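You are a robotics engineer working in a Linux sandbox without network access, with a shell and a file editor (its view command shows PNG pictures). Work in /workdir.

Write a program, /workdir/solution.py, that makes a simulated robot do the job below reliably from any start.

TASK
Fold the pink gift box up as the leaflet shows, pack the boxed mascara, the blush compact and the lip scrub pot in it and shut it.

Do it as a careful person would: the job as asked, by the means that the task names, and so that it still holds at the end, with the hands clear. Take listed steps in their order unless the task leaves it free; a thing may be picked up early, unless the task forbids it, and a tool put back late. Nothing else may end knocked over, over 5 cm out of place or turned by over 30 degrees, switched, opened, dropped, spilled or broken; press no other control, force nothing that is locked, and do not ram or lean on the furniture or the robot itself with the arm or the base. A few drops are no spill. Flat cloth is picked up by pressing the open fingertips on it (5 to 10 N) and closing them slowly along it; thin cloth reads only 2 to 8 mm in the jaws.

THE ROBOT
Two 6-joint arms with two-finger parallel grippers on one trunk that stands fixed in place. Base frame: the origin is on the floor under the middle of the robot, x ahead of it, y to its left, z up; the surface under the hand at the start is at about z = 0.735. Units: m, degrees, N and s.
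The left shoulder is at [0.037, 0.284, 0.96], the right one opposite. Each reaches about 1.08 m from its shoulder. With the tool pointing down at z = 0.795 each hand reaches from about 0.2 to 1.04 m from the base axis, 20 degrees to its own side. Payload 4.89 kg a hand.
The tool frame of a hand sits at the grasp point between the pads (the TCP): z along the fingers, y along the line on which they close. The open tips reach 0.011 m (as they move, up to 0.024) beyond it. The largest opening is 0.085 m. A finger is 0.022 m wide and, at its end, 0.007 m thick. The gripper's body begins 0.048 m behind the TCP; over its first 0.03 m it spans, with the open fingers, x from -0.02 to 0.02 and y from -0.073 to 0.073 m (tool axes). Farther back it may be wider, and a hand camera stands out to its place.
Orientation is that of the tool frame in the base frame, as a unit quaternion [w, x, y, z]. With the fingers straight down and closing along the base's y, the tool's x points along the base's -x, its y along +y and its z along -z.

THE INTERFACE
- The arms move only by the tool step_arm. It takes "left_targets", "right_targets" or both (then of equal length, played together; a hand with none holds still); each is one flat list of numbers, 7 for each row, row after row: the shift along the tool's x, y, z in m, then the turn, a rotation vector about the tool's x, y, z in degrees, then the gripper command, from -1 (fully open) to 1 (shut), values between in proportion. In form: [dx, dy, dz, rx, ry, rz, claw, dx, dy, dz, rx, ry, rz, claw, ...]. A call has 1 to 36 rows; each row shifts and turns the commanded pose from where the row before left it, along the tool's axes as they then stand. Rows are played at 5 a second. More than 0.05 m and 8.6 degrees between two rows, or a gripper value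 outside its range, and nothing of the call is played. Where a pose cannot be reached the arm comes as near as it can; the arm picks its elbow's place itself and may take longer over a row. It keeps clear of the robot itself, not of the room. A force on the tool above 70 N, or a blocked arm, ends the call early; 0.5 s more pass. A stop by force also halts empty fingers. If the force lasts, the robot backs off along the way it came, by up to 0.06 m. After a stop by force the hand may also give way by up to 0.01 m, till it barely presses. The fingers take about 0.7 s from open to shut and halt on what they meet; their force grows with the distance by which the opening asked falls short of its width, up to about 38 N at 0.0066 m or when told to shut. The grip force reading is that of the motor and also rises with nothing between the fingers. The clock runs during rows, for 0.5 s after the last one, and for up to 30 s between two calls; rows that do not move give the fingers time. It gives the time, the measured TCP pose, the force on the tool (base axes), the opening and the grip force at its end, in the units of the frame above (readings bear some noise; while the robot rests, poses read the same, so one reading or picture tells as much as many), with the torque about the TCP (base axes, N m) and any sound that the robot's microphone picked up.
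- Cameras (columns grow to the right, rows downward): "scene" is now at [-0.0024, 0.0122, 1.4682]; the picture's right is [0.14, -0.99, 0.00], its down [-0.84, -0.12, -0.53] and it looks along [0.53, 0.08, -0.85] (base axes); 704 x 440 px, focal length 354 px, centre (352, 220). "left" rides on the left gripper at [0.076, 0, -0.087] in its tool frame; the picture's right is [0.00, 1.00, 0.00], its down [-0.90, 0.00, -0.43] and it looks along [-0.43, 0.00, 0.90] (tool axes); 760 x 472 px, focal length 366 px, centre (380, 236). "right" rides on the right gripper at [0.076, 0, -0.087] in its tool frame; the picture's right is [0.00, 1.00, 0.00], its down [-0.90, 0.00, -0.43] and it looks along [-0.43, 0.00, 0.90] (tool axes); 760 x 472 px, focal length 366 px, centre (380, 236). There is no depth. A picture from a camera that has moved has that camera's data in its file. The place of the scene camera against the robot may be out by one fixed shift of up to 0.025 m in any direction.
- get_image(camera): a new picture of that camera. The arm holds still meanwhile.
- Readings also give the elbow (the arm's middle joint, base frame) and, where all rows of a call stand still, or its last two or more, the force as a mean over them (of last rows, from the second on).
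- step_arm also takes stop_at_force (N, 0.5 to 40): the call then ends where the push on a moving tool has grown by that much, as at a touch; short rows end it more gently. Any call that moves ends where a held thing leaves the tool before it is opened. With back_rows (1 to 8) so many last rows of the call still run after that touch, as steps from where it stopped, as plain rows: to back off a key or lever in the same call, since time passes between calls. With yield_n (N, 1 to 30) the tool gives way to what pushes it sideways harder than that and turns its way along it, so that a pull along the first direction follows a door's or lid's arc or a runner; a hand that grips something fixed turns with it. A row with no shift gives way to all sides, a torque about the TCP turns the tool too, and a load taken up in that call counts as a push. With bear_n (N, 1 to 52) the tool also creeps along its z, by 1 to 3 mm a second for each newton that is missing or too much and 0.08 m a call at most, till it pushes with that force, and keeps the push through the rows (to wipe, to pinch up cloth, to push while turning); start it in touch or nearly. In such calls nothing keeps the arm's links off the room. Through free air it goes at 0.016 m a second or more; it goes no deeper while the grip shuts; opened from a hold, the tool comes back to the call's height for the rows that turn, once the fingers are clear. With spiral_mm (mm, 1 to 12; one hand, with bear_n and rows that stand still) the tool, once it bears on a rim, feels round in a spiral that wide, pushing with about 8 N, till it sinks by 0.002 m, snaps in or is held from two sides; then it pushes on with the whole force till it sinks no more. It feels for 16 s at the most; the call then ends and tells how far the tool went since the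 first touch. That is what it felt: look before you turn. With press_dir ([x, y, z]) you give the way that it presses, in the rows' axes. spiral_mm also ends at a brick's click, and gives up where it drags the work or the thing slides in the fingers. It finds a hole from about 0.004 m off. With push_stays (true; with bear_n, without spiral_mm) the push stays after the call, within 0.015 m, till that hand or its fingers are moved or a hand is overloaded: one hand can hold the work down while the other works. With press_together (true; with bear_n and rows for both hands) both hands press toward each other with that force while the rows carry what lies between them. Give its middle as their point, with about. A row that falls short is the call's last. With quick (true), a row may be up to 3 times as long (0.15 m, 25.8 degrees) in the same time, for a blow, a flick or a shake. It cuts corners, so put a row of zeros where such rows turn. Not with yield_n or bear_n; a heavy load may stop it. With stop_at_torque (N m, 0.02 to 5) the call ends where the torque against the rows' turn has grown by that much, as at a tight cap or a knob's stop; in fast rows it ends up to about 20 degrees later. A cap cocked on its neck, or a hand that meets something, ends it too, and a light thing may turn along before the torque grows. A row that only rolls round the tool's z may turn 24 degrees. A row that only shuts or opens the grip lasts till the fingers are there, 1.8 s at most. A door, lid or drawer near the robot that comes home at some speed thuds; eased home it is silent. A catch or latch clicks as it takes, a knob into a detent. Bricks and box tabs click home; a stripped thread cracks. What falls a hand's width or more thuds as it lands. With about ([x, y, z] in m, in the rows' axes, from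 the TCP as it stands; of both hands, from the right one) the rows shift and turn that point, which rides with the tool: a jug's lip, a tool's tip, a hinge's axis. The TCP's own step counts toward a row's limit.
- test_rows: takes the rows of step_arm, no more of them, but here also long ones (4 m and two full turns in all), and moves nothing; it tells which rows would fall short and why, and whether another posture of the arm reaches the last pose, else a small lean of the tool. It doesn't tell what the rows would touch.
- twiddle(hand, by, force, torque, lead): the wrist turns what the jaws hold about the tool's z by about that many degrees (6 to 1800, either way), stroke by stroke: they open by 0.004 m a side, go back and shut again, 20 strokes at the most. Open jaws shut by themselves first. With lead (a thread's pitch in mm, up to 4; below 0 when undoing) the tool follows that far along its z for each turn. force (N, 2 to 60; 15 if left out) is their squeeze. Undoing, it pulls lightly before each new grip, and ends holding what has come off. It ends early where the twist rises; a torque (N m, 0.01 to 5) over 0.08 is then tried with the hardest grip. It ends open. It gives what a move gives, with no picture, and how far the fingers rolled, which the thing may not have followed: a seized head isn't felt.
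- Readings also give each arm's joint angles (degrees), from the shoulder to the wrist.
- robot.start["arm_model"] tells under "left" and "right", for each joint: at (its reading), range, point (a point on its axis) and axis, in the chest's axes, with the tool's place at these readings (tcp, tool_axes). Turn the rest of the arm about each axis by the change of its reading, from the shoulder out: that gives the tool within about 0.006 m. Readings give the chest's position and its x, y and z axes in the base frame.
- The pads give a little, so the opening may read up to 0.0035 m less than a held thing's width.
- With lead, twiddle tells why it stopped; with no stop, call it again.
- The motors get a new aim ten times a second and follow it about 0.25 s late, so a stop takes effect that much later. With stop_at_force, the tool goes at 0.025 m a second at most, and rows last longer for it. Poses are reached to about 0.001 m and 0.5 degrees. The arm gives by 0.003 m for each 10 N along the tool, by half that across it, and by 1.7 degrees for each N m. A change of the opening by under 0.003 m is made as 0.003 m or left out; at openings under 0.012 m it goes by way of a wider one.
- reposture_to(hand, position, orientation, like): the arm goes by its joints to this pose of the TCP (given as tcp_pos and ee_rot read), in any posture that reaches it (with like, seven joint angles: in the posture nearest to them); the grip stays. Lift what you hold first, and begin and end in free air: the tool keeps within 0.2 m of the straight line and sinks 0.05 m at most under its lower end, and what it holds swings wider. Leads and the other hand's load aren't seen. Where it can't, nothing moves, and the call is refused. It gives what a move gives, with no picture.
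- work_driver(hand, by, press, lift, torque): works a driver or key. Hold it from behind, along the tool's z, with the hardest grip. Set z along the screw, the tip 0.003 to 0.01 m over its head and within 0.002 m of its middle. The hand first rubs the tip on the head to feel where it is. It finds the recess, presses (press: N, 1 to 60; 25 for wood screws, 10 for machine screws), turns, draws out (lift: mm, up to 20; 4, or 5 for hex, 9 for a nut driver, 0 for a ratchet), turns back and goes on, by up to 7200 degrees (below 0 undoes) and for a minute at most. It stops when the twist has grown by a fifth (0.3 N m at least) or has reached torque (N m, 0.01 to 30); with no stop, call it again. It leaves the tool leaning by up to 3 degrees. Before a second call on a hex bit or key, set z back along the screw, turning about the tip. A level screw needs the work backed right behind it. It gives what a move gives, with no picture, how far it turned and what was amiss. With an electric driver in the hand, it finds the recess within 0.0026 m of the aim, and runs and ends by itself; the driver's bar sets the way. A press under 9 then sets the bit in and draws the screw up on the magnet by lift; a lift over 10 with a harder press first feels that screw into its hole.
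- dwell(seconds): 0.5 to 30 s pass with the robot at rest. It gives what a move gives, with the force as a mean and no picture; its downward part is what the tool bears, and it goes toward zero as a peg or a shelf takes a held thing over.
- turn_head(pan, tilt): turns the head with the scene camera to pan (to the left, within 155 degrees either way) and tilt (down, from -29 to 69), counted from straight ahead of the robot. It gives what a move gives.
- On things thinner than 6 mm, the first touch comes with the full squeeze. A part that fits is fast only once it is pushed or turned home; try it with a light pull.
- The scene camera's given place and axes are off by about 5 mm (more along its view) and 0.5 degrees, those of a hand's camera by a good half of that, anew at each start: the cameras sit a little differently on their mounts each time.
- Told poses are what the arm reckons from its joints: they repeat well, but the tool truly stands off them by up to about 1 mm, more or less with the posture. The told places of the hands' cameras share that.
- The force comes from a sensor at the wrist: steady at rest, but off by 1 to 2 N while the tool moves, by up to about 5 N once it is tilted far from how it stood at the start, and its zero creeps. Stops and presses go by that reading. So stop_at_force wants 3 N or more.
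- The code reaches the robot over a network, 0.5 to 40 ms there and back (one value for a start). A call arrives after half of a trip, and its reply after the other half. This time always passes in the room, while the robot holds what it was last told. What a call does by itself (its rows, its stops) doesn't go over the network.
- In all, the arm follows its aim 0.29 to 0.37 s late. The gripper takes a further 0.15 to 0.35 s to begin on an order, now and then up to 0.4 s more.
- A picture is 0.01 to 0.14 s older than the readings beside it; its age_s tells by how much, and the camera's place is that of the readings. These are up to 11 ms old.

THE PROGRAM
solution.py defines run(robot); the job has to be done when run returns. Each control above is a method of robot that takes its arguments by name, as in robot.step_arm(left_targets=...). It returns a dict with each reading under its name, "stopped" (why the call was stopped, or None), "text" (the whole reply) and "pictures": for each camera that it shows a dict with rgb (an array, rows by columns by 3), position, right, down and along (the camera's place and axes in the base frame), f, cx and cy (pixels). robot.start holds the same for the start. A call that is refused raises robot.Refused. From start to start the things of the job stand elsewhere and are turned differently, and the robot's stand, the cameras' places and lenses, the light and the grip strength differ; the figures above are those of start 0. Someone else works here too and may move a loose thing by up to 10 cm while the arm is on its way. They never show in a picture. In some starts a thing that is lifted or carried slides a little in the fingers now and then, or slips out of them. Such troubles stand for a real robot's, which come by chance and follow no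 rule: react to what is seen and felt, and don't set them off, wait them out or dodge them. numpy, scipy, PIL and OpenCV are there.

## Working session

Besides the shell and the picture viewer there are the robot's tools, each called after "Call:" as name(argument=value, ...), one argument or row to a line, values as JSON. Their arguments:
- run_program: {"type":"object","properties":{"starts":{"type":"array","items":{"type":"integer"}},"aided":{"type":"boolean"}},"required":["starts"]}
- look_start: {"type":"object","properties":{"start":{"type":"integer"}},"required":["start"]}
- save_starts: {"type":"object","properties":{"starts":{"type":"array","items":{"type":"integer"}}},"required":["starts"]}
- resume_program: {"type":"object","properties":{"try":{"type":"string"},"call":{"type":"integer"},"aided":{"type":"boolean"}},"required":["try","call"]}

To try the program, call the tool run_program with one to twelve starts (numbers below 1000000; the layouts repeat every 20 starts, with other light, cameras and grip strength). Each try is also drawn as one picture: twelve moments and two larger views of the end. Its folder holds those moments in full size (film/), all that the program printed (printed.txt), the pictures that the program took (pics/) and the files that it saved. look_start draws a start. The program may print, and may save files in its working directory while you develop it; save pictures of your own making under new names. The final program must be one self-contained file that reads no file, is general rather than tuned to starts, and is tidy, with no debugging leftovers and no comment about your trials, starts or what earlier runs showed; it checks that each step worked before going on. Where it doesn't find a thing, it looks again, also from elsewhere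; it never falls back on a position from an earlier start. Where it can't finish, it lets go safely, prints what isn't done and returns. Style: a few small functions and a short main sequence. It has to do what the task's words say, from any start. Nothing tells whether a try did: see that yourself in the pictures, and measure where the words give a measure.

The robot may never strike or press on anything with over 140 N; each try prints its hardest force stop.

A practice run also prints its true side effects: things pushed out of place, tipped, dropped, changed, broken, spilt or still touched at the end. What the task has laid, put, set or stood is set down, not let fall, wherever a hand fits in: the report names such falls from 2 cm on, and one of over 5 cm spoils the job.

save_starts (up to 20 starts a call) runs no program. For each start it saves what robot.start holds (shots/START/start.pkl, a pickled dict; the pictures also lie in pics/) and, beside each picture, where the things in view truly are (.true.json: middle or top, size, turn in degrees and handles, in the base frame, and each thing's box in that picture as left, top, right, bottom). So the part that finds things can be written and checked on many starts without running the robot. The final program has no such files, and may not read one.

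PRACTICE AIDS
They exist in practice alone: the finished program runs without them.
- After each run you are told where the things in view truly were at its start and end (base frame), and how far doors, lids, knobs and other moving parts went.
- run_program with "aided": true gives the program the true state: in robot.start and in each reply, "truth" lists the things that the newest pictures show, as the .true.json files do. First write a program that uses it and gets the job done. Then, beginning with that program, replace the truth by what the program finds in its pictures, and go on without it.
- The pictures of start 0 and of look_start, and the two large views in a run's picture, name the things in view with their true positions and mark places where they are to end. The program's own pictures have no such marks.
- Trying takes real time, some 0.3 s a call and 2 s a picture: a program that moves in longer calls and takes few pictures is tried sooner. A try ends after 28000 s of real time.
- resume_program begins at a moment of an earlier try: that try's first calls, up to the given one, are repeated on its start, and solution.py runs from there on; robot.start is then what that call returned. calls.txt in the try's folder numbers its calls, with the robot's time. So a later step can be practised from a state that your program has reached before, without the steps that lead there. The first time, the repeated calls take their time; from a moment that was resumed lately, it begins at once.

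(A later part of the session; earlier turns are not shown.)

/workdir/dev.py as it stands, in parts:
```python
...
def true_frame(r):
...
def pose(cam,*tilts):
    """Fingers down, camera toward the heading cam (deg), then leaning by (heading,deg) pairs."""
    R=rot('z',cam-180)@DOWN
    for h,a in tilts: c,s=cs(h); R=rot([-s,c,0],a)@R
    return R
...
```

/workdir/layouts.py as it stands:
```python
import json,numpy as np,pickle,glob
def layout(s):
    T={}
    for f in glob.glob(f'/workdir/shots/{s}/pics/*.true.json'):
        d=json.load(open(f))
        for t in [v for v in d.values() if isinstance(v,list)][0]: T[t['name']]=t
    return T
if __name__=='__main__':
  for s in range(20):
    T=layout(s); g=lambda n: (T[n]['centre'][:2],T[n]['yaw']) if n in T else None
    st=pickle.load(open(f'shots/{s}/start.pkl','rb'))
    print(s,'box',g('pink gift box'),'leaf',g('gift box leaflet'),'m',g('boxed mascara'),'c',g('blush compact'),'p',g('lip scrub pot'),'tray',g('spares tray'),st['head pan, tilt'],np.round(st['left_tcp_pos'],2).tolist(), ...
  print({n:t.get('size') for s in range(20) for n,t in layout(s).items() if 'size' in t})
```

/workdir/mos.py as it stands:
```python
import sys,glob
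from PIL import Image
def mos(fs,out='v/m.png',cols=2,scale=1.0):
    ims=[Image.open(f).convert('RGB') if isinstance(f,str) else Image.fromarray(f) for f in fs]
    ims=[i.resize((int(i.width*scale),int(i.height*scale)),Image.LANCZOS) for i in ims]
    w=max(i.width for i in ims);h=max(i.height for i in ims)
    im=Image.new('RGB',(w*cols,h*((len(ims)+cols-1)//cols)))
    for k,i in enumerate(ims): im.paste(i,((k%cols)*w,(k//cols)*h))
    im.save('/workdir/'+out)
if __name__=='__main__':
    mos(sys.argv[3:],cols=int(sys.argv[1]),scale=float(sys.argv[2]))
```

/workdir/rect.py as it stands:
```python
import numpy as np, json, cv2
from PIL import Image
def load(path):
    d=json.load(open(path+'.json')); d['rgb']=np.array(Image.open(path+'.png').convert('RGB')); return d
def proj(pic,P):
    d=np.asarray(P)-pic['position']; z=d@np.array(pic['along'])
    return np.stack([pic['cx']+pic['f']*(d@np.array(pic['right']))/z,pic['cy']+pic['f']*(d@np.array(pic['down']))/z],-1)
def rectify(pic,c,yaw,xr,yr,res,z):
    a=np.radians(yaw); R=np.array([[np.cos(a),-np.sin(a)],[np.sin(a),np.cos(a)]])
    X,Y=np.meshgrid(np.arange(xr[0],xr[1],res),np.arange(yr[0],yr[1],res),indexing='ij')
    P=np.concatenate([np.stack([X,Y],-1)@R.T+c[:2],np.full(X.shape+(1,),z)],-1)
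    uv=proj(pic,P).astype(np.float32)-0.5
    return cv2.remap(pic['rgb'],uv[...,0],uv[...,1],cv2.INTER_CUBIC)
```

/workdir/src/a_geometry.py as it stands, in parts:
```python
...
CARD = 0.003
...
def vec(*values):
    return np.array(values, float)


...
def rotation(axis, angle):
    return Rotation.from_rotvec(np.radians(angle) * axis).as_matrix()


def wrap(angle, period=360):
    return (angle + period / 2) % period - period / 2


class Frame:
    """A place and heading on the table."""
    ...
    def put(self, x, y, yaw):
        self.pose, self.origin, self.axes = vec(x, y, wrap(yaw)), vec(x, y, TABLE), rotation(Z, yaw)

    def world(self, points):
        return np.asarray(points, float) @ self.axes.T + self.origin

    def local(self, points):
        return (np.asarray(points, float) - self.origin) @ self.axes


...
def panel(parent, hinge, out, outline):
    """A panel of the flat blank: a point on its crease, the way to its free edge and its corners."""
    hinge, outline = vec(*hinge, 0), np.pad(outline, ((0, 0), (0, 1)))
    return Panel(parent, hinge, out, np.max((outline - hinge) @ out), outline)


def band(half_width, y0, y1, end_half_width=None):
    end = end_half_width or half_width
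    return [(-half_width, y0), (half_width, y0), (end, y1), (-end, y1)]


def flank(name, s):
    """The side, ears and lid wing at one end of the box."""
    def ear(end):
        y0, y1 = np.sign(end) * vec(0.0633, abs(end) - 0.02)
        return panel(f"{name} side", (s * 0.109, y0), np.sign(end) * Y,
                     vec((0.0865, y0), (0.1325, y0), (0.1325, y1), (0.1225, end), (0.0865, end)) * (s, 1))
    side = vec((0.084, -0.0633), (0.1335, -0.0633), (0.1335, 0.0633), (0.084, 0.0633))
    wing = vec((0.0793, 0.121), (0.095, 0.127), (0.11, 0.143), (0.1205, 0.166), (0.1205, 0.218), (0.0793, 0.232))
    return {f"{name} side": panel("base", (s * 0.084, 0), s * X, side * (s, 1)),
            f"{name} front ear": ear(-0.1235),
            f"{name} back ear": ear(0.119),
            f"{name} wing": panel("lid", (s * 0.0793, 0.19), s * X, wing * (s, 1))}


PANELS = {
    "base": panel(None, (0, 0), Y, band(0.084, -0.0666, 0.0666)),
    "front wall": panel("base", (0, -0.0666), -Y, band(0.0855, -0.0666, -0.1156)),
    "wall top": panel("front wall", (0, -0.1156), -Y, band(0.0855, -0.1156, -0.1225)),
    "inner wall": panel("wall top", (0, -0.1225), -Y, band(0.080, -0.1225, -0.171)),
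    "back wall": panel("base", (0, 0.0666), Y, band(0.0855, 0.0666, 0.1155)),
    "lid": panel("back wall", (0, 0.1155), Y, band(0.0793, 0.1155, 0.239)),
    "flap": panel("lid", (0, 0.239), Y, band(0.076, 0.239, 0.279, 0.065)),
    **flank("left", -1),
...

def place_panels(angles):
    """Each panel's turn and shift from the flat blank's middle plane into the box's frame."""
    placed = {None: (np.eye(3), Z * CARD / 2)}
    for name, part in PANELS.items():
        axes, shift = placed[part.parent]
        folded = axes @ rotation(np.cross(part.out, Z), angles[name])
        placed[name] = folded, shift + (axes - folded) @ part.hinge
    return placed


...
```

View /workdir/v/m.png

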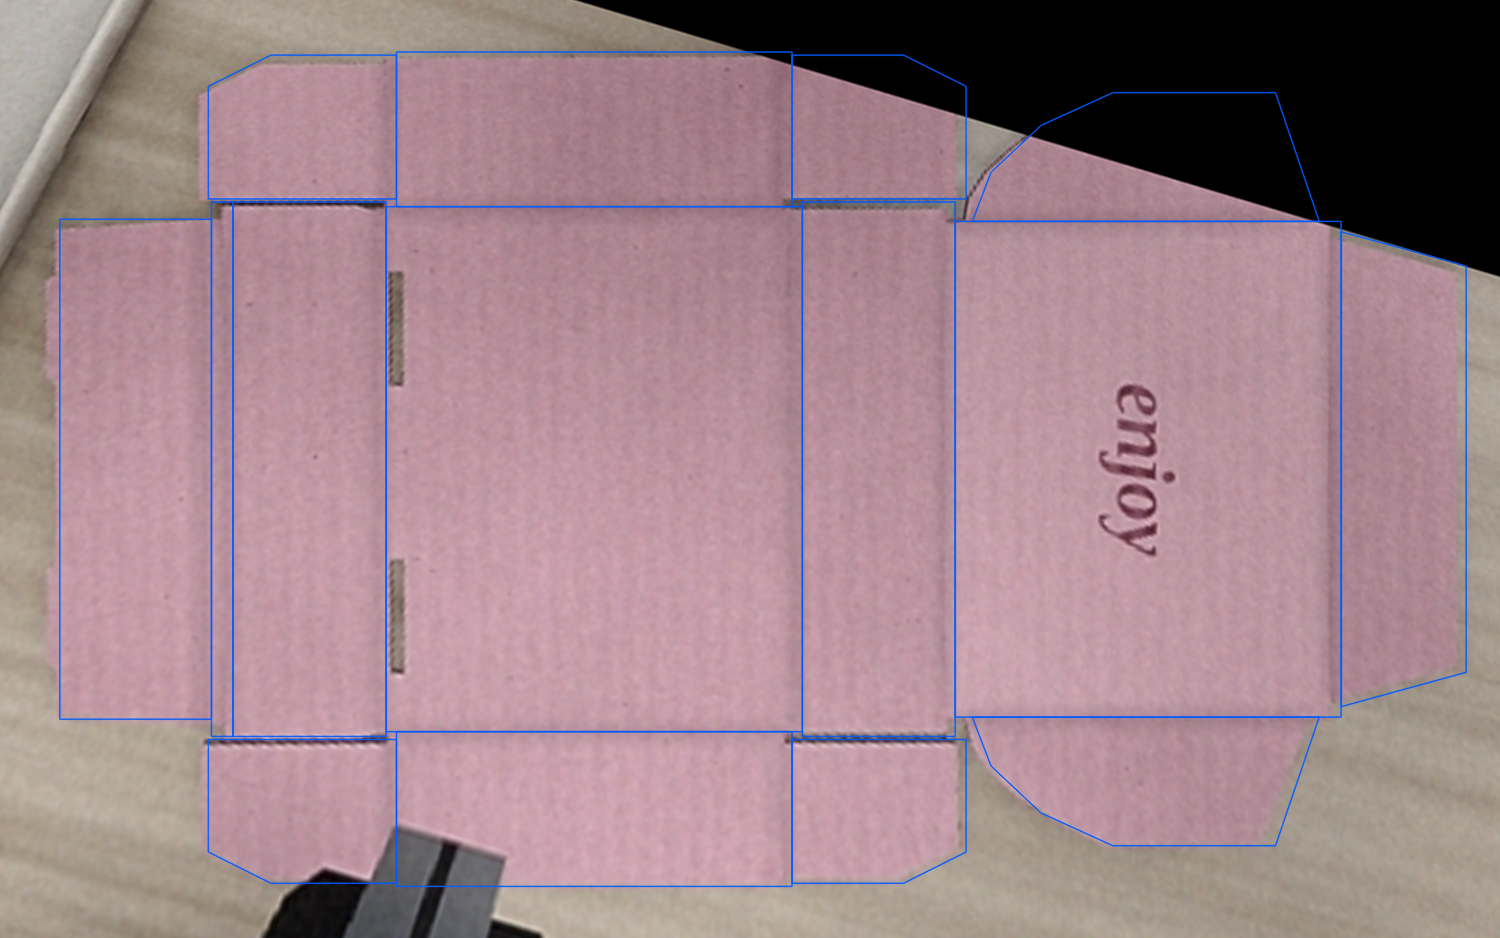

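```bash
cd /workdir; python - <<'E'
s=open('src/a_geometry.py').read()
i=s.index('def place_panels')
s=s[:i]+'''SIZES = [len(part.outline) for part in PANELS.values()]
FIRST = np.cumsum([0] + SIZES[:-1])
OWNER = np.repeat(np.arange(len(PANELS)), SIZES)
NEXT = np.concatenate([first + np.roll(np.arange(size), -1) for first, size in zip(FIRST, SIZES)])


class Box(Frame):
    """What is known of the box: its place and the angle of each crease."""

    def __init__(self, x=0.0, y=0.0, yaw=0.0, angles=None):
        super().__init__(x, y, yaw)
        self.angles = dict(angles or dict.fromkeys(PANELS, 0.0))

    def corners(self, eye):
        """The corners of all panels, each on the face that it turns to the eye."""
        placed, corners = {None: (self.axes, self.world(Z * CARD / 2))}, []
        for name, part in PANELS.items():
            axes, shift = placed[part.parent]
            folded = axes @ rotation(np.cross(part.out, Z), self.angles[name])
            shift = shift + (axes - folded) @ part.hinge
            placed[name] = folded, shift
            face = Z * np.sign((eye - shift) @ folded[:, 2]) * CARD / 2
            corners.append((part.outline + face) @ folded.T + shift)
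        return np.concatenate(corners)
'''
open('src/a_geometry.py','w').write(s)
E
cat > src/b_seeing.py <<'E'


# ---------------------------------------------------------------- seeing

class Camera:
    """What is learnt about a hand's camera: its mount's error and the colour it gives the table."""

    def __init__(self):
        self.mount, self.table_colour = np.zeros(6), None


class View:
    """One picture, with its colours counted from the table's."""

    def __init__(self, picture, camera):
        self.camera, self.focus, self.centre = camera, picture["f"], vec(picture["cx"], picture["cy"]) - 0.5
        self.told_eye = vec(*picture["position"])
        self.told_axes = np.column_stack([picture["right"], picture["down"], picture["along"]])
        rgb = cv2.GaussianBlur(picture["rgb"].astype(np.float32), (0, 0), 0.8) + 2
        if camera.table_colour is None:
            lit = rgb[rgb[..., 1] > 0.7 * np.median(rgb[..., 1])]
            camera.table_colour = np.median(lit / lit[:, 1:2], axis=0)
        red, green, blue = np.moveaxis(rgb / camera.table_colour, -1, 0)
        self.light = (red + green + blue) / 3 / np.percentile(green, 75)
        self.pink = (red + blue - 2 * green) / np.percentile(green, 75)
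        self.blue = np.log(blue / red)

    def place(self):
        mount = self.camera.mount
        return self.told_eye + self.told_axes @ mount[:3], self.told_axes @ rotation(mount[3:], 1)

    def pixels(self, points):
        eye, axes = self.place()
        seen = (points - eye) @ axes
        return self.centre + self.focus * seen[..., :2] / np.maximum(seen[..., 2:], 1e-6)

    def rays(self, pixels):
        return np.concatenate([(pixels - self.centre) / self.focus, np.ones_like(pixels[..., :1])], axis=-1)

    def sample(self, layer, pixels):
        return map_coordinates(layer, [pixels[..., 1], pixels[..., 0]], order=1, cval=np.nan)

    def lines(self, box):
        """The panels' edges as lines in the picture, positive on the panel's side."""
        eye, axes = self.place()
        corners = (box.corners(eye) - eye) @ axes
        lines = np.cross(corners, corners[NEXT])
        inward = np.sum(lines * np.add.reduceat(corners, FIRST)[OWNER], axis=1)
        return lines * (np.sign(inward) / np.hypot(lines[:, 0], lines[:, 1]))[:, None]

    def covered(self, lines, pixels):
        return np.minimum.reduceat(self.rays(pixels) @ lines.T, FIRST, axis=-1).max(axis=-1) > 0


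def outline_points(view, box):
    """Points on the outline that the box should show: edge, pixel and outward direction of each."""
    corners, lines = box.corners(view.place()[0]), view.lines(box)
    counts = np.ceil(np.linalg.norm(corners[NEXT] - corners, axis=1) / 0.003).astype(int)
    edge = np.repeat(np.arange(len(corners)), counts)
    share = np.concatenate([(np.arange(n) + 0.5) / n for n in counts])[:, None]
    pixel = view.pixels(corners[edge] * (1 - share) + corners[NEXT[edge]] * share)
    out = -lines[edge, :2]
    keep = view.covered(lines, pixel - 3 * out) & np.isfinite(view.sample(view.pink, pixel))
    for gap in (1, 4, 8):
        keep &= ~view.covered(lines, pixel + gap * out)
    return edge[keep], pixel[keep], out[keep]


def pink_edges(view, pixel, out, reach):
    """How far along out, within reach pixels, the pink ends at each point; nan where it does not."""
    steps = np.arange(-reach - 2, reach + 3)
    profile = view.sample(view.pink, pixel[:, None] + steps[:, None] * out[:, None])
    drop = np.nan_to_num(profile[:, :-2] - profile[:, 2:])
    best = np.argmax(drop[:, 1:-1] * np.exp(-(steps[2:-2] / reach) ** 2 / 2), axis=1) + 1
    before, peak, after = (drop[np.arange(len(best)), best + k] for k in (-1, 0, 1))
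    offset = steps[best + 1] + (after - before) / np.maximum(2 * (2 * peak - before - after), 1e-6)
    return np.where((peak > 0.06) & (peak >= before) & (peak >= after), offset, np.nan)


def fit_box(box, views, loose=(), camera=None):
    """Fit the box's place, the loose creases and, if given, a camera's mount to the pink outline."""
    start = np.r_[box.pose, [box.angles[name] for name in loose], camera.mount if camera else []]
    spread = np.r_[0.01, 0.01, 3, [6] * len(loose), [0.004] * 3 + [0.5] * 3 if camera else []]

    def adopt(change):
        values = start + change * spread
        box.put(*values[:3])
        box.angles.update(zip(loose, values[3:]))
        if camera:
            camera.mount = values[-6:]

    def misses(change, matches):
        adopt(change)
        off = np.concatenate([view.focus * np.sum(view.lines(box)[edge] * rays, axis=1)
                              for view, edge, rays in matches])
        return np.r_[np.sign(off) * np.sqrt(np.log1p((6 * off / reach) ** 2)), 2 * change]

    change = np.zeros(len(start))
    for reach in (24, 12, 6, 4):
        matches = []
        for view in views:
            edge, pixel, out = outline_points(view, box)
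            offset = pink_edges(view, pixel, out, reach)
            found = np.isfinite(offset)
            matches.append((view, edge[found], view.rays((pixel + offset[:, None] * out)[found])))
        change = least_squares(misses, change, args=(matches,), diff_step=None, xtol=1e-3, max_nfev=12).x
        adopt(change)
E
cat > vis.py <<'E'
import pickle,numpy as np,cv2,sys,time,glob
for f in sorted(glob.glob('/workdir/src/[ab]_*.py')): exec(open(f).read())
from dev import true_frame
from mos import mos
def draw(pic,view,box,reach=4):
    im=pic['rgb'].copy(); e,p,o=outline_points(view,box); d=pink_edges(view,p,o,reach)
    for q,k in zip(p,d):
        cv2.circle(im,tuple(np.int32(q*16)),20,(0,255,0) if abs(k)<1.5 else (255,160,0) if np.isfinite(k) else (255,0,0),-1,cv2.LINE_AA,4)
    return im
E
cat > t.py <<'E'
from vis import *
import collections
res=collections.defaultdict(list)
for s in (3,9,15,17):
    V=pickle.load(open(f'runs/044_start{s}/views.pkl','rb'))
    F=true_frame(dict(truth=V[2]['truth']))
    for h in ('left','right'):
        cam=Camera(); vs=[v for v in V if v['hand']==h and v['tag']!='tray']; views=[View(v['pic'],cam) for v in vs]
        box=Box(F.o[0]+0.003,F.o[1]-0.003,F.yaw+1); t=time.time()
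        fit_box(box,views[1:5],camera=cam)
        print(s,h,'err',np.round((box.origin-F.o)[:2]*1000,2),round(wrap(box.pose[2]-F.yaw),2),'mount',np.round(cam.mount[:3]*1000,1),cam.mount[3:].round(2),cam.table_colour.round(2),round(time.time()-t,1))
        out=[]
        for v in views:
            b=Box(*box.pose); fit_box(b,[v]); e,p,o=outline_points(v,box); d=pink_edges(v,p,o,5)
            out.append(f"{(b.origin-F.o)[0]*1000:.1f},{(b.origin-F.o)[1]*1000:.1f}|{np.nanmedian(d):.2f}±{1.48*np.nanmedian(abs(d)):.2f}")
            c=box.corners(v.place()[0]); dist=(c[e]-v.place()[0])@v.place()[1][:,2]
            for ee,dd,k in zip(e,d,dist): res[ee].append(dd*k/v.focus*1000)
        print('    ',*out)
names=list(PANELS); C=Box().corners(vec(0,0,2))*1000
for e in sorted(res):
    if len(res[e])>30: print(names[OWNER[e]],C[e,:2].round(1),C[NEXT[e],:2].round(1),len(res[e]),np.nanmedian(res[e]).round(2))
E
python t.py
```

```text
3 left err [0.9  2.05] -0.04 mount [-0.6  2.8 -8.2] [ 0.28 -0.46  0.01] [1.05 1.   1.  ] 0.9
     -0.2,2.4|-0.81±1.34 0.9,2.1|-0.05±0.64 0.8,2.3|-0.06±0.96 1.2,2.1|0.12±1.11 0.8,2.3|-0.02±0.68 0.8,1.8|0.04±1.17
3 right err [-1.01 -0.1 ] -0.07 mount [ 1.1  1.2 -2.6] [-0.15 -0.26  0.24] [1.05 1.   0.95] 0.8
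     -0.4,-0.7|-0.30±0.72 -1.0,-0.0|-0.01±0.63 -1.0,-0.0|-0.01±0.88 -0.7,-0.3|0.29±1.04 -1.1,0.1|-0.05±0.57 -0.9,-1.4|-0.04±0.63
9 left err [ 0.01 -0.77] -0.11 mount [ 0.4  1.5 -6.6] [-0.08  0.16  0.25] [1.08 1.   0.94] 0.6
     0.1,-0.6|-0.09±0.41 0.1,-0.7|-0.02±0.56 0.1,-0.5|0.02±0.55 0.1,-0.7|0.09±1.06 -0.2,-0.9|0.02±0.49 -0.1,-1.0|0.07±0.87
9 right err [-1.44 -1.22] -0.35 mount [-1.3 -2.5  2.2] [ 0.05 -0.1   0.05] [1.1  1.   0.94] 0.8
     -0.9,-1.6|0.02±0.56 -1.5,-0.7|-0.08±0.62 -1.7,-1.6|0.13±0.64 -1.2,-1.4|0.20±1.07 -1.5,-1.5|-0.02±0.56 -1.7,-2.0|-0.06±0.73
15 left err [0.09 0.27] -0.04 mount [ 0.2  3.6 -2. ] [-0.23 -0.16  0.09] [1.09 1.   0.92] 0.8
     -0.3,-0.4|-0.07±0.66 0.0,0.1|-0.09±0.59 0.1,0.3|0.07±0.42 0.3,0.2|0.20±0.96 0.0,0.3|-0.06±0.95 0.2,-0.4|0.37±0.97
15 right err [-0.96 -0.59] -0.05 mount [0.7 1.2 3.9] [-0.03 -0.15 -0.01] [1.04 1.   0.98] 0.7
     0.6,-2.0|-0.12±0.90 -0.9,-0.4|-0.11±0.69 -1.0,-0.6|0.06±0.57 -0.9,-0.7|0.19±0.99 -0.9,-0.8|-0.01±0.41 -0.7,-1.0|-0.04±0.58
17 left err [0.45 0.48] 0.33 mount [ 4.3 -2.3 -2.9] [-0.24 -0.22 -0.18] [1.07 1.   0.93] 0.8
     1.2,-0.3|-0.23±0.70 0.4,0.4|0.03±0.54 0.5,0.4|0.06±0.79 0.6,0.5|0.08±1.08 0.4,0.6|-0.06±0.58 0.7,-0.2|0.21±1.14
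17 right err [-1.53 -0.39] 0.07 mount [ 0.3 -1.5  2.4] [-0.11 -0.16  0.1 ] [1.05 1.   0.98] 0.9
     -1.8,-2.1|0.09±1.20 -1.6,-0.4|0.10±0.54 -1.6,-0.1|0.11±0.67 -1.7,-0.4|-0.05±0.70 -1.6,-0.0|-0.03±0.55 -1.8,-1.0|0.00±0.63
wall top [  85.5 -122.5] [ -85.5 -122.5] 174 -4.22
inner wall [  80.  -122.5] [  80. -171.] 756 0.08
inner wall [  80. -171.] [ -80. -171.] 2063 0.31
inner wall [ -80. -171.] [ -80.  -122.5] 649 0.29
back wall [ 85.5 115.5] [-85.5 115.5] 68 1.33
lid [ 79.3 115.5] [ 79.3 239. ] 143 1.17
lid [ 79.3 239. ] [-79.3 239. ] 52 0.0
lid [-79.3 239. ] [-79.3 115.5] 119 1.38
flap [ 76. 239.] [ 65. 279.] 325 -1.14
flap [ 65. 279.] [-65. 279.] 978 0.17
flap [-65. 279.] [-76. 239.] 308 -1.39
left side [-133.5  -63.3] [-133.5   63.3] 1677 0.08
left front ear [-132.5  -63.3] [-132.5 -103.5] 609 -0.7
left front ear [-132.5 -103.5] [-122.5 -123.5] 334 -0.28
left front ear [-122.5 -123.5] [ -86.5 -123.5] 515 0.78
left back ear [-132.5   63.3] [-132.5   99. ] 377 -0.84
left back ear [-132.5   99. ] [-122.5  119. ] 232 -0.62
left back ear [-122.5  119. ] [-86.5 119. ] 311 0.51
left wing [-79.3 121. ] [-95. 127.] 68 -0.05
left wing [-95. 127.] [-110.  143.] 254 -0.47
left wing [-110.  143.] [-120.5  166. ] 267 -0.39
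left wing [-120.5  166. ] [-120.5  218. ] 469 0.24
left wing [-120.5  218. ] [-79.3 232. ] 349 -0.64
right side [133.5 -63.3] [133.5  63.3] 1963 0.04
right front ear [132.5 -63.3] [ 132.5 -103.5] 651 -0.84
right front ear [ 132.5 -103.5] [ 122.5 -123.5] 360 -0.45
right front ear [ 122.5 -123.5] [  86.5 -123.5] 544 0.86
right back ear [132.5  63.3] [132.5  99. ] 503 -0.78
right back ear [132.5  99. ] [122.5 119. ] 322 -0.52
right back ear [122.5 119. ] [ 86.5 119. ] 405 0.62
right wing [ 79.3 121. ] [ 95. 127.] 95 -0.07
right wing [ 95. 127.] [110. 143.] 287 -0.67
right wing [110. 143.] [120.5 166. ] 329 -0.6
right wing [120.5 166. ] [120.5 218. ] 621 0.3
right wing [120.5 218. ] [ 79.3 232. ] 438 -0.56
```

```bash
cd /workdir; python - <<'E'
s=open('src/a_geometry.py').read()
s=s.replace("vec((0.0865, y0), (0.1325, y0), (0.1325, y1), (0.1225, end), (0.0865, end))","vec((0.0865, y0), (0.1317, y0), (0.1317, y1), (0.1215, end), (0.0865, end))")
s=s.replace("ear(-0.1235)","ear(-0.1243)").replace("ear(0.119)","ear(0.1196)")
s=s.replace("wing = vec((0.0793, 0.121), (0.095, 0.127), (0.11, 0.143), (0.1205, 0.166), (0.1205, 0.218), (0.0793, 0.232))","wing = vec((0.0793, 0.1205), (0.095, 0.128), (0.1095, 0.1435), (0.1208, 0.168), (0.1208, 0.2173), (0.0793, 0.2314))\n    tab = vec((0.029, -0.171), (0.062, -0.171), (0.06, -0.1735), (0.031, -0.1735))")
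s=s.replace('''wing * (s, 1))}''','''wing * (s, 1)),
            f"{name} tab": panel("inner wall", (0, -0.171), -Y, tab * (s, 1))}''')
s=s.replace("band(0.0855, -0.1156, -0.1225)","band(0.0808, -0.1156, -0.1225)").replace("band(0.080, -0.1225, -0.171)","band(0.0808, -0.1225, -0.171, 0.0795)").replace("band(0.076, 0.239, 0.279, 0.065)","band(0.0747, 0.239, 0.2792, 0.0637)")
open('src/a_geometry.py','w').write(s)
E
cat >> t.py <<'E'
from rect import rectify
v=views[1]; eye,A=v.place(); pic=dict(vs[1]['pic'],position=eye,right=A[:,0],down=A[:,1],along=A[:,2])
V=pickle.load(open(f'runs/044_start3/views.pkl','rb')); F=true_frame(dict(truth=V[2]['truth']))
cam=Camera(); vs=V[7:12]; views=[View(v['pic'],cam) for v in vs]; box=Box(*F.o[:2],F.yaw); fit_box(box,views[:4],camera=cam)
v=views[2]; eye,A=v.place(); pic=dict(vs[2]['pic'],position=eye,right=A[:,0],down=A[:,1],along=A[:,2])
res_=0.00032; xr=(-0.12,0.15); yr=(-0.19,0.29)
im=rectify(pic,box.origin,box.pose[2],xr,yr,res_,0.738).copy()
for p in PANELS.values():
    q=np.stack([(p.outline[:,1]-yr[0])/res_,(p.outline[:,0]-xr[0])/res_],1)
    cv2.polylines(im,[np.int32(q*16)],True,(0,90,255),1,cv2.LINE_AA,4)
mos([im],cols=1)
E
python t.py | grep -v "^  *[a-z]" | awk 'NR<=16 || $NF>0.25 || $NF<-0.25'
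```

```text
3 left err [0.85 2.05] 0.12 mount [-2.   1.8 -8.2] [ 0.14 -0.25 -0.16] [1.05 1.   1.  ] 1.1
     0.4,1.6|-0.49±0.89 0.9,2.0|-0.01±0.26 0.8,2.1|-0.12±0.26 0.9,2.1|0.06±0.28 0.8,2.0|-0.02±0.24 0.6,1.8|-0.03±0.45
3 right err [-0.97 -0.3 ] 0.18 mount [ 0.2  0.4 -2.5] [-0.25 -0.1   0.01] [1.05 1.   0.95] 0.9
     -1.1,-0.1|-0.19±0.35 -1.0,-0.2|-0.06±0.23 -1.0,-0.3|-0.06±0.23 -0.9,-0.3|0.11±0.33 -0.9,-0.4|-0.05±0.27 -0.8,-1.0|-0.00±0.35
9 left err [ 0.01 -0.75] -0.19 mount [ 0.8  1.6 -6.4] [-0.05  0.07  0.35] [1.08 1.   0.94] 0.6
     -0.2,-0.9|-0.08±0.26 0.1,-0.8|-0.05±0.27 0.1,-0.6|0.02±0.24 0.0,-0.8|-0.00±0.30 -0.1,-0.9|0.02±0.21 -0.1,-0.9|0.09±0.30
9 right err [-1.49 -1.32] -0.32 mount [-0.9 -2.5  2.4] [ 0.07 -0.17  0.05] [1.1  1.   0.94] 0.7
     -0.7,-2.1|0.17±0.91 -1.6,-1.0|-0.11±0.36 -1.6,-1.5|0.13±0.35 -1.4,-1.4|0.05±0.38 -1.5,-1.5|-0.03±0.21 -1.6,-1.8|-0.04±0.28
15 left err [0.01 0.35] -0.39 mount [ 0.3  3.4 -1.9] [-0.24 -0.24  0.39] [1.09 1.   0.92] 1.4
     -0.9,-1.0|0.19±1.25 -0.1,0.3|-0.11±0.26 0.1,0.3|0.04±0.17 0.1,0.2|0.09±0.22 -0.1,0.5|-0.08±0.21 0.0,0.0|0.29±0.55
15 right err [-0.99 -0.63] -0.03 mount [0.4 1.3 4.1] [-0.02 -0.08 -0.1 ] [1.04 1.   0.98] 1.1
     -0.2,-1.4|-0.03±0.47 -0.9,-0.3|-0.08±0.39 -1.0,-0.7|0.06±0.20 -1.0,-0.7|0.05±0.24 -0.9,-0.8|-0.05±0.23 -0.5,-1.1|-0.04±0.59
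17 left err [0.41 0.34] 0.61 mount [ 3.2 -2.  -2.7] [-0.19 -0.01 -0.45] [1.07 1.   0.93] 1.2
     1.8,0.1|-0.01±0.99 0.4,0.3|-0.07±0.25 0.5,0.2|-0.04±0.21 0.4,0.4|0.07±0.29 0.4,0.4|-0.07±0.28 0.7,-0.0|0.23±0.55
17 right err [-1.57 -0.21] 0.15 mount [-0.8 -0.8  2.9] [0.   0.04 0.01] [1.05 1.   0.98] 0.9
     -3.1,-0.9|0.10±1.41 -1.5,-0.3|0.02±0.27 -1.6,-0.2|-0.00±0.17 -1.7,-0.2|-0.02±0.31 -1.6,-0.2|-0.10±0.22 -1.8,-0.4|-0.07±0.31
front wall [  85.5 -115.6] [ -85.5 -115.6] 140 1.85
wall top [ -80.8 -122.5] [ -80.8 -115.6] 37 1.02
back wall [ 85.5 115.5] [-85.5 115.5] 65 1.23
lid [ 79.3 115.5] [ 79.3 239. ] 144 0.96
lid [-79.3 239. ] [-79.3 115.5] 124 1.5
left side [-84.  -63.3] [-133.5  -63.3] 37 1.14
left front ear [ -86.5 -124.3] [-86.5 -63.3] 35 -1.26
left wing [-79.3 120.5] [-95. 128.] 60 0.34
left wing [-120.8  217.3] [-79.3 231.4] 352 -0.26
left tab [ -62. -171.] [ -60.  -173.5] 76 1.22
left tab [ -60.  -173.5] [ -31.  -173.5] 378 0.3
right side [ 84.  -63.3] [133.5 -63.3] 46 1.22
right side [133.5  63.3] [84.  63.3] 41 0.27
right tab [  62. -171.] [  60.  -173.5] 79 1.05
```

View /workdir/v/m.png

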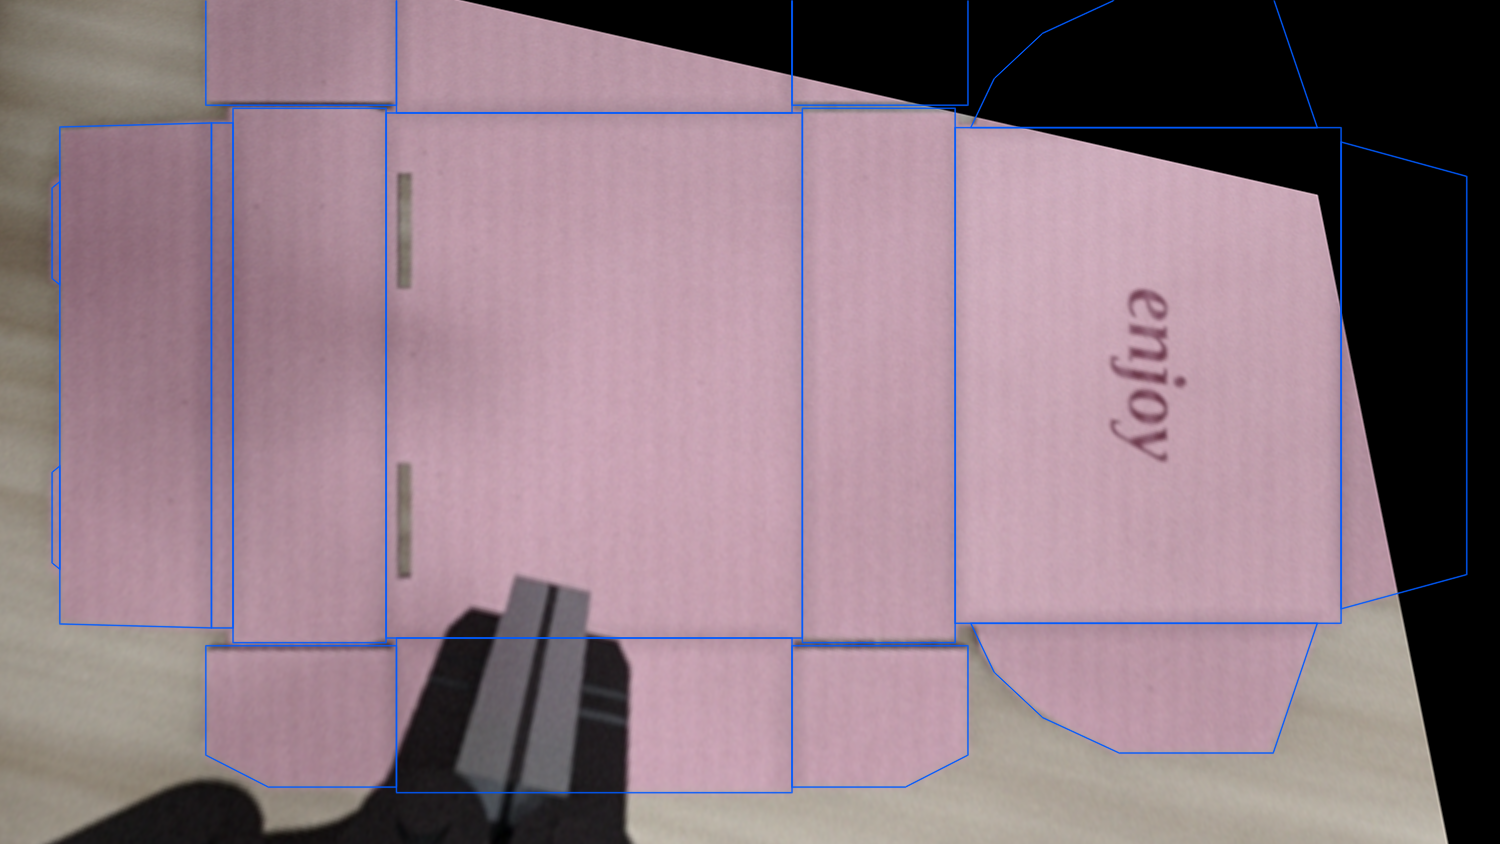

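```bash
cd /workdir; cat > t.py <<'E'
from vis import *
from layouts import layout
from rect import load,proj
import collections
S=collections.defaultdict(list)
def stats(pic,T,tag):
    L=np.log(cv2.GaussianBlur(pic['rgb'].astype(np.float32),(0,0),0.8)+2); F=np.stack([L[...,0]-L[...,1],L[...,2]-L[...,1],L[...,1]],-1)
    def get(c,yaw,pts,z):
        P=Frame(c[0],c[1],yaw).world(np.c_[pts,np.full(len(pts),z)]); uv=proj(pic,P).astype(int)
        ok=(uv[:,0]>=0)&(uv[:,0]<760)&(uv[:,1]>=0)&(uv[:,1]<275)
        return F[uv[ok,1],uv[ok,0]] if ok.mean()>0.6 else None
    def rect(a,b,x0=0,y0=0): return np.stack(np.meshgrid(np.linspace(-a,a,15)+x0,np.linspace(-b,b,15)+y0),-1).reshape(-1,2)
    b=T['pink gift box']; m=T['boxed mascara']; c=T['blush compact']; p=T['lip scrub pot']
    tb=[get(b['centre'],b['yaw'],rect(0.005,0.1,s*0.15),0) for s in(-1,1)]+[get(c['centre'],m['yaw']-5,rect(0.005,0.1,s*0.115),0) for s in(-1,1)]; tb=[t for t in tb if t is not None]
    if not tb: return
    ref=np.median(np.concatenate(tb),0)
    cam=Camera(); View(pic,cam); S['est-ref'].append(np.r_[np.log(cam.table_colour[[0,2]])-ref[:2],0]); S['ref'].append(ref)
    D={'pink':get(b['centre'],b['yaw'],rect(.06,.05),.003),'lid':get(b['centre'],b['yaw'],rect(.06,.04,0,.18),.003),'masc':get(m['centre'],m['yaw'],rect(.045,.006),.024),'comp':get(c['centre'],0,rect(.014,.014),.023),'pot':get(p['centre'],0,rect(.011,.011),.025),'tray':get(p['centre'],m['yaw']-5,np.r_[rect(.005,.02,.042),rect(.005,.02,-.042)],.004)}
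    for k,v in D.items():
        if v is not None: S[k].append(np.median(v,0)-ref)
    if D['pot'] is not None and D['tray'] is not None: S['pot-tray'].append(np.median(D['pot'],0)-np.median(D['tray'],0))
for s in range(20):
    T=layout(s)
    for h in('left','right'): stats(load(f'shots/{s}/pics/000_{h}'),T,s)
for s in (3,9,15,17):
    for v in pickle.load(open(f'runs/044_start{s}/views.pkl','rb')):
        if v['tag']!='cal': stats(v['pic'],layout(s),s)
np.set_printoptions(precision=2)
for k,v in S.items(): v=np.array(v); print(k,len(v),'med',np.median(v,0),'p5',np.percentile(v,5,0),'p95',np.percentile(v,95,0))
E
python t.py
```

```text
est-ref 51 med [0.   0.02 0.  ] p5 [-0.03 -0.02  0.  ] p95 [0.02 0.11 0.  ]
ref 51 med [ 0.07 -0.09  5.03] p5 [ 0.04 -0.17  4.66] p95 [ 0.11 -0.05  5.18]
pink 22 med [ 0.2   0.19 -0.15] p5 [ 0.16  0.16 -0.44] p95 [0.28 0.22 0.08]
lid 14 med [ 0.15  0.17 -0.01] p5 [ 0.14  0.15 -0.1 ] p95 [0.17 0.19 0.14]
masc 22 med [-0.16  0.35 -0.97] p5 [-0.21  0.2  -1.3 ] p95 [-0.11  0.46 -0.15]
comp 25 med [ 0.3  -0.06 -0.11] p5 [ 0.22 -0.11 -0.27] p95 [0.35 0.01 0.05]
pot 24 med [-0.08  0.1   0.32] p5 [-0.11  0.09  0.18] p95 [-0.07  0.13  0.39]
tray 24 med [-0.05  0.07  0.2 ] p5 [-0.07  0.05  0.08] p95 [-0.04  0.09  0.33]
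pot-tray 24 med [-0.03  0.04  0.1 ] p5 [-0.04  0.03  0.07] p95 [-0.03  0.05  0.13]
```

```bash
cd /workdir; python - <<'E'
s=open('src/b_seeing.py').read()
s=s.replace('''        self.light = (red + green + blue) / 3 / np.percentile(green, 75)
        self.pink = (red + blue - 2 * green) / np.percentile(green, 75)
        self.blue = np.log(blue / red)
''','''        exposure = np.percentile(green, 75)
        self.light, self.pink = (red + green + blue) / 3 / exposure, (red + blue - 2 * green) / exposure
        self.red, self.blue = np.log(red / green), np.log(blue / green)
        rows, columns = np.indices(green.shape)
        self.past_fingers = rows < self.centre[1] + 0.08 * self.focus + 0.7 * abs(columns - self.centre[0])
''')
s+='''

def outline_agreement(view, box, names=PANELS):
    """The share of the named panels' expected outline that the picture confirms."""
    edge, pixel, out = outline_points(view, box)
    keep = np.isin(np.array(list(PANELS))[OWNER[edge]], list(names))
    keep &= view.sample(view.past_fingers, pixel) > 0
    for side in (-5, 5):
        keep &= (view.sample(view.light, pixel + side * out) > 0.25) | (view.sample(view.pink, pixel + side * out) > 0.1)
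    return np.sum(abs(pink_edges(view, pixel[keep], out[keep], 5)) < 2.5) / max(np.sum(keep), 10)


CELL = 0.002
PLAN = np.stack(np.meshgrid(np.arange(0.1, 0.8, CELL), np.arange(-0.6, 0.7, CELL), [TABLE], indexing="ij"), -1)[:, :, 0]


def from_above(views, evidence, height=0.0):
    """A plan of the table at a height, with the views' mean evidence; nan where none of them sees it."""
    layers = np.array([view.sample(np.where(view.past_fingers, evidence(view), np.nan), view.pixels(PLAN + Z * height))
                       for view in views])
    seen = np.isfinite(layers).sum(axis=0)
    return np.nansum(layers, axis=0) / np.where(seen, seen, np.nan)


def best_match(plan, kernels, radius, yaws, allowed=True):
    """The frame in which the weakest of the kernels answers best, and that answer."""
    steps = np.arange(-int(radius / CELL), int(radius / CELL) + 1) * CELL
    offsets = np.stack(np.meshgrid(steps, steps, [0], indexing="ij"), -1)[:, :, 0]
    plan, found = np.nan_to_num(plan).astype(np.float32), []
    for yaw in yaws:
        answer = np.min([cv2.filter2D(plan, -1, kernel.astype(np.float32), borderType=cv2.BORDER_CONSTANT)
                         for kernel in kernels(offsets @ rotation(Z, yaw))], axis=0)
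        answer = np.where(allowed, cv2.GaussianBlur(answer, (0, 0), 1.5), -np.inf)
        peak = np.unravel_index(np.argmax(answer), answer.shape)
        found.append((answer[peak], *PLAN[peak][:2], yaw))
    score, *place = max(found)
    return Frame(*place), score


def outside(points, half, corner=0.0):
    """How far points lie outside a rectangle of half-sizes half with rounded corners."""
    beyond = abs(points[..., :2]) - half + corner
    return np.linalg.norm(np.maximum(beyond, 0), axis=-1) + np.minimum(beyond.max(axis=-1), 0) - corner


def patch(half, corner, rim, sides=(X, -X, Y, -Y)):
    """Kernels that compare a shape's inside with the rim round each of its sides."""
    def kernels(points):
        distance, beyond = outside(points, half, corner), abs(points[..., :2]) - half
        inside, ring = distance < 0, (distance > 0.002) & (distance < rim)
        parts = [ring & (points @ side > 0) & (beyond @ abs(side[:2]) >= beyond.max(axis=-1)) for side in sides]
        return [inside / inside.sum() - part / part.sum() for part in parts]
    return kernels, np.hypot(*half) + rim


def pinkness(view):
    return np.where(view.pink > 0.2 * np.maximum(view.light, 0.3), 1.0, np.where(view.light > 0.35, -1.0, 0.0))


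def paleness(view):
    return np.where((view.blue - view.red < 0.35) & (view.light > 0.4), np.clip(view.blue - view.red, -0.1, 0.2), 0)


def search_box(box, view, yaws):
    """Put the box where its shape covers the most pink and the least table; tell the share that it covers."""
    lines = view.lines(box)
    steps = np.arange(-0.42, 0.42, CELL)
    grid = np.stack(np.meshgrid(steps, steps, [0], indexing="ij"), -1)[:, :, 0]
    shape = view.covered(lines, view.pixels(box.world(grid))).astype(float)

    def kernels(points):
        cells = np.moveaxis((points[..., :2] - steps[0]) / CELL, -1, 0)
        return [map_coordinates(shape / shape.sum(), cells, order=0)]
    place, score = best_match(from_above([view], pinkness), kernels, 0.3, yaws)
    box.put(*place.pose)
    return score


class Surroundings:
    """What the box and the fingers have to keep clear of: the tray, the leaflet and the table's near edge."""

    def __init__(self, views):
        self.tray, tray = best_match(from_above(views, paleness, 0.014), *patch(TRAY, 0.015, 0.02), range(0, 180, 3))
        foot, leaflet = best_match(from_above(views, paleness), *patch(vec(0.02, LEAFLET[1]), 0, 0.03, (-X, Y, -Y)),
                                   range(-40, 41, 2), outside(self.tray.local(PLAN), TRAY) > 0.02)
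        self.scores = tray, leaflet
        self.leaflet = Frame(*foot.world(X * (LEAFLET[0] - 0.02))[:2], foot.pose[2])
        dark = from_above(views, lambda view: view.light < 0.45)[:, abs(PLAN[0, :, 1] - 0.15) < 0.25]
        floor = np.sum(dark > 0.5, axis=1) > np.sum(dark <= 0.5, axis=1)
        self.edge = PLAN[floor & (PLAN[:, 0, 0] < 0.4), 0, 0].max(initial=0.1)

    def clearance(self, points):
        return np.minimum(outside(self.tray.local(points), TRAY), outside(self.leaflet.local(points), LEAFLET))


TRAY, LEAFLET = vec(0.125, 0.08), vec(0.097, 0.21)

Item = namedtuple("Item", "name half corner height evidence contrast goal closing")

ITEMS = (
    Item("boxed mascara", vec(0.052, 0.01), 0, 0.020,
         lambda view: np.clip((view.blue - view.red - 0.22) / 0.15, 0, 1), 0.35, (0, 0.038), 90),
    Item("blush compact", vec(0.027, 0.027), 0.027, 0.019,
         lambda view: np.clip((view.red - 2 * view.blue - 0.1) / 0.2, 0, 1), 0.4, (-0.025, -0.013), 0),
    Item("lip scrub pot", vec(0.0205, 0.0205), 0.0205, 0.021,
         lambda view: 2 * np.clip(view.blue - view.red, 0, 0.25) + np.log(np.clip(view.light, 0.6, 2)), 0.08, (0.038, -0.01), 90),
)


def find_item(item, view, allowed):
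    """Where the view shows the item, or None."""
    plan = from_above([view], item.evidence, 0.004 + 0.8 * item.height)
    seen = cv2.erode(np.isfinite(plan).astype(np.uint8), np.ones((19, 19))) > 0
    place, score = best_match(plan, *patch(item.half, item.corner, 0.01), [0] if item.corner else range(0, 180, 3), allowed & seen)
    find_item.score = score
    return place if score > item.contrast else None
'''
open('src/b_seeing.py','w').write(s)
E
cat > t.py <<'E'
from vis import *
from layouts import layout
for s in (3,9,15,17):
    V=pickle.load(open(f'runs/044_start{s}/views.pkl','rb')); T=layout(s)
    F=true_frame(dict(truth=V[2]['truth']))
    cams={h:Camera() for h in('left','right')}; views=[View(v['pic'],cams[v['hand']]) for v in V]
    t=time.time(); box=Box(0.45,0.2,0); sc=search_box(box,views[0],range(0,360,5)); print(s,'search',round(sc,2),box.pose,F.o,F.yaw,round(time.time()-t,1))
    fit_box(box,views[:1])
    for h,ix in(('left',[0,2,3,4,5]),('right',[1,7,8,9,10])):
        fit_box(box,[views[i] for i in ix],camera=cams[h]); print('  err',np.round((box.origin-F.o)[:2]*1000,2),round(wrap(box.pose[2]-F.yaw),2),[round(outline_agreement(views[i],box),2) for i in ix])
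    t=time.time(); S=Surroundings(views[:12]); print('  tray',S.tray.pose,T['blush compact']['centre'],T['boxed mascara']['yaw']-5,'leaf',S.leaflet.pose,T.get('gift box leaflet',{}).get('centre'),T.get('gift box leaflet',{}).get('yaw'),'edge',round(S.edge,3),np.round(S.scores,3),round(time.time()-t,1))
    for i in (1,12,13):
        o=[]
        for it in ITEMS:
            p=find_item(it,views[i],outside(S.leaflet.local(PLAN),LEAFLET)>0); c=T[it.name]
            o.append(f"{find_item.score:.2f} "+('None' if p is None else f"{((p.origin-c['centre'])[:2]*1000).round(0)}"+(f" {wrap(p.pose[2]-c['yaw'],180):.0f}" if not it.corner else '')))
        print('   ',i,*o,sep=' | ')
E
python t.py
```

```text
3 search 0.13 [ 0.418 -0.01  15.   ] [ 0.4163 -0.0169  0.735 ] 12.419384850181613 2.7
  err [0.83 2.06] 0.08 [np.float64(0.92), np.float64(0.96), np.float64(0.98), np.float64(0.93), np.float64(0.97)]
  err [-0.97 -0.27] 0.15 [np.float64(0.94), np.float64(0.97), np.float64(0.97), np.float64(0.93), np.float64(0.96)]
  tray [  0.368  -0.318 177.   ] [0.37, -0.329, 0.748] 84.0 leaf [ 0.6533  0.222  12.    ] [0.676, 0.106, 0.868] -76.0 edge 0.196 [0.066 0.07 ] 5.8
    | 1 | 0.49 [-1. -1.] 1 | 0.72 [ 0. -3.] | 0.22 [0. 0.]
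    | 12 | 0.49 [-1. -1.] -2 | 0.70 [-2. -1.] | 0.20 [174. 254.]
    | 13 | 0.12 None | 0.69 [-2. -1.] | 0.12 [-118.  -56.]
9 search 0.91 [  0.462   0.256 150.   ] [0.4625 0.2593 0.735 ] 150.56429290608256 1.7
  err [-0.01 -0.76] -0.1 [np.float64(0.95), np.float64(0.94), np.float64(0.96), np.float64(0.96), np.float64(0.97)]
  err [-1.48 -1.31] -0.24 [np.float64(0.97), np.float64(0.94), np.float64(0.95), np.float64(0.96), np.float64(0.98)]
  tray [ 0.42  -0.206 75.   ] [0.433, -0.212, 0.748] 164.0 leaf [0.729 0.206 0.   ] [0.726, 0.099, 0.868] -91.0 edge 0.196 [0.099 0.084] 5.9
    | 1 | 0.58 [-3. -2.] -1 | 0.73 [-1. -2.] | 0.22 [-2.  2.]
    | 12 | 0.55 [-1. -2.] -1 | 0.72 [-1. -2.] | 0.21 [0. 2.]
    | 13 | 0.55 [-1. -2.] -1 | 0.70 [-1. -2.] | 0.21 [0. 4.]
15 search 0.92 [ 0.502  0.18  35.   ] [0.5069 0.1786 0.735 ] 33.20787165272367 2.3
  err [0.05 0.26] 0.12 [np.float64(0.97), np.float64(0.98), np.float64(0.97), np.float64(0.97), np.float64(0.97)]
  err [-1.01 -0.64] 0.09 [np.float64(0.97), np.float64(0.94), np.float64(0.98), np.float64(0.97), np.float64(0.97)]
  tray [ 0.532 -0.178 90.   ] [0.543, -0.178, 0.748] -180.0 leaf [  0.8172   0.0902 -18.    ] None None edge 0.246 [0.089 0.072] 5.6
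    | 1 | 0.56 [ 0. -2.] 1 | 0.73 [ 1. -2.] | 0.24 [-1.  2.]
    | 12 | 0.52 [ 0. -2.] 1 | 0.70 [ 1. -2.] | 0.20 [-1.  2.]
    | 13 | 0.53 [ 0. -2.] 1 | 0.69 [ 1. -2.] | 0.22 [163.  90.]
17 search 0.92 [ 0.41   0.136 15.   ] [0.4099 0.1393 0.735 ] 16.6699704617091 1.6
  err [0.4 0.4] 0.15 [np.float64(0.97), np.float64(0.97), np.float64(0.98), np.float64(0.96), np.float64(0.97)]
  err [-1.6  -0.12] -0.08 [np.float64(0.98), np.float64(0.98), np.float64(0.98), np.float64(0.93), np.float64(0.97)]
  tray [  0.388  -0.138 168.   ] [0.392, -0.126, 0.748] -102.0 leaf [ 0.7307  0.0326 14.    ] [0.693, 0.144, 0.868] -74.0 edge 0.196 [0.082 0.068] 5.4
    | 1 | 0.54 [-2. -1.] 1 | 0.73 [-2. -2.] | 0.15 [-4.  2.]
    | 12 | 0.53 [-2. -1.] 1 | 0.71 [-2. -2.] | 0.16 [-4.  0.]
    | 13 | 0.40 [ -4. -31.] 7 | 0.68 [-2.  0.] | 0.14 [116.  34.]
```

```bash
cd /workdir; sed -i 's/0, 0.03, (-X, Y, -Y))/0, 0.03, [-X])/' src/b_seeing.py; cat > t.py <<'E'
from vis import *
from layouts import layout
from rect import load
ev={'mix':lambda view: 2 * np.clip(view.blue - view.red, 0, 0.25) + np.log(np.clip(view.light, 0.6, 2)),
 'hue':lambda view: np.where(view.light>0.6,np.clip(view.blue - view.red, 0.0, 0.25),0),
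 'hue2':lambda view: np.where(view.light>0.6,np.clip(view.blue - view.red, 0.08, 0.22),0.08),
 'hue3':lambda view: np.where((view.light>0.5)&(view.blue<0.22),np.clip(-view.red, 0.0, 0.12)+np.clip(view.blue, 0.0, 0.14)*(view.red<0),0),
 'mix2':lambda view: np.where(view.light>0.6,np.clip(view.blue - view.red, 0.05, 0.25)*np.minimum(view.light,1.4),0.05)}
res={k:[] for k in ev}
def test(view,T):
    it=ITEMS[2]; c=T[it.name]['centre']; l=T.get('gift box leaflet') or dict(centre=[0.8,0.15],yaw=-100)
    ok=outside(Frame(*l['centre'][:2],l['yaw']+90).local(PLAN),LEAFLET+[0.02,0.12])>0
    near=np.linalg.norm(PLAN[...,:2]-c[:2],axis=-1)<0.015
    for k,e in ev.items():
        plan=from_above([view],e,0.021); seen=cv2.erode(np.isfinite(plan).astype(np.uint8),np.ones((23,23)))>0
        a=best_match(plan,*patch(it.half,it.corner,0.012),[0],near&seen)[1] if (near&seen).sum()>0.9*near.sum() else np.nan
        res[k].append((a,best_match(plan,*patch(it.half,it.corner,0.012),[0],~near&seen&ok)[1]))
for s in (3,9,15,17):
    V=pickle.load(open(f'runs/044_start{s}/views.pkl','rb')); T=layout(s)
    cams={h:Camera() for h in('left','right')}; views=[View(v['pic'],cams[v['hand']]) for v in V]
    S=Surroundings(views[:12]); print('leaf',S.leaflet.pose,T.get('gift box leaflet',{}).get('centre'),T.get('gift box leaflet',{}).get('yaw'),np.round(S.scores,3))
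    for i in (1,12,13): test(views[i],T)
for s in range(20): test(View(load(f'shots/{s}/pics/000_right'),Camera()),layout(s))
for k,v in res.items(): v=np.array(v); print(k,'true',np.sort(v[np.isfinite(v[:,0]),0]).round(3)[[0,1,2,3,8,-1]],'false',np.sort(v[:,1]).round(3)[[-1,-2,-3,-4,-8]])
E
python t.py
```

```text
leaf [ 0.6767  0.1046 14.    ] [0.676, 0.106, 0.868] -76.0 [0.066 0.093]
leaf [0.727 0.09  0.   ] [0.726, 0.099, 0.868] -91.0 [0.099 0.122]
leaf [  0.8104   0.0797 -20.    ] None None [0.09  0.091]
leaf [ 0.698   0.1372 16.    ] [0.693, 0.144, 0.868] -74.0 [0.08  0.097]
mix true [0.15  0.161 0.169 0.17  0.215 0.31 ] false [0.233 0.232 0.223 0.202 0.159]
hue true [0.042 0.044 0.045 0.046 0.05  0.061] false [0.11  0.072 0.066 0.059 0.047]
hue2 true [0.041 0.043 0.044 0.045 0.048 0.057] false [0.064 0.04  0.04  0.038 0.027]
hue3 true [0.041 0.043 0.044 0.045 0.047 0.059] false [0.1   0.096 0.065 0.062 0.051]
mix2 true [0.068 0.069 0.069 0.071 0.077 0.1  ] false [0.064 0.051 0.05  0.045 0.036]
```

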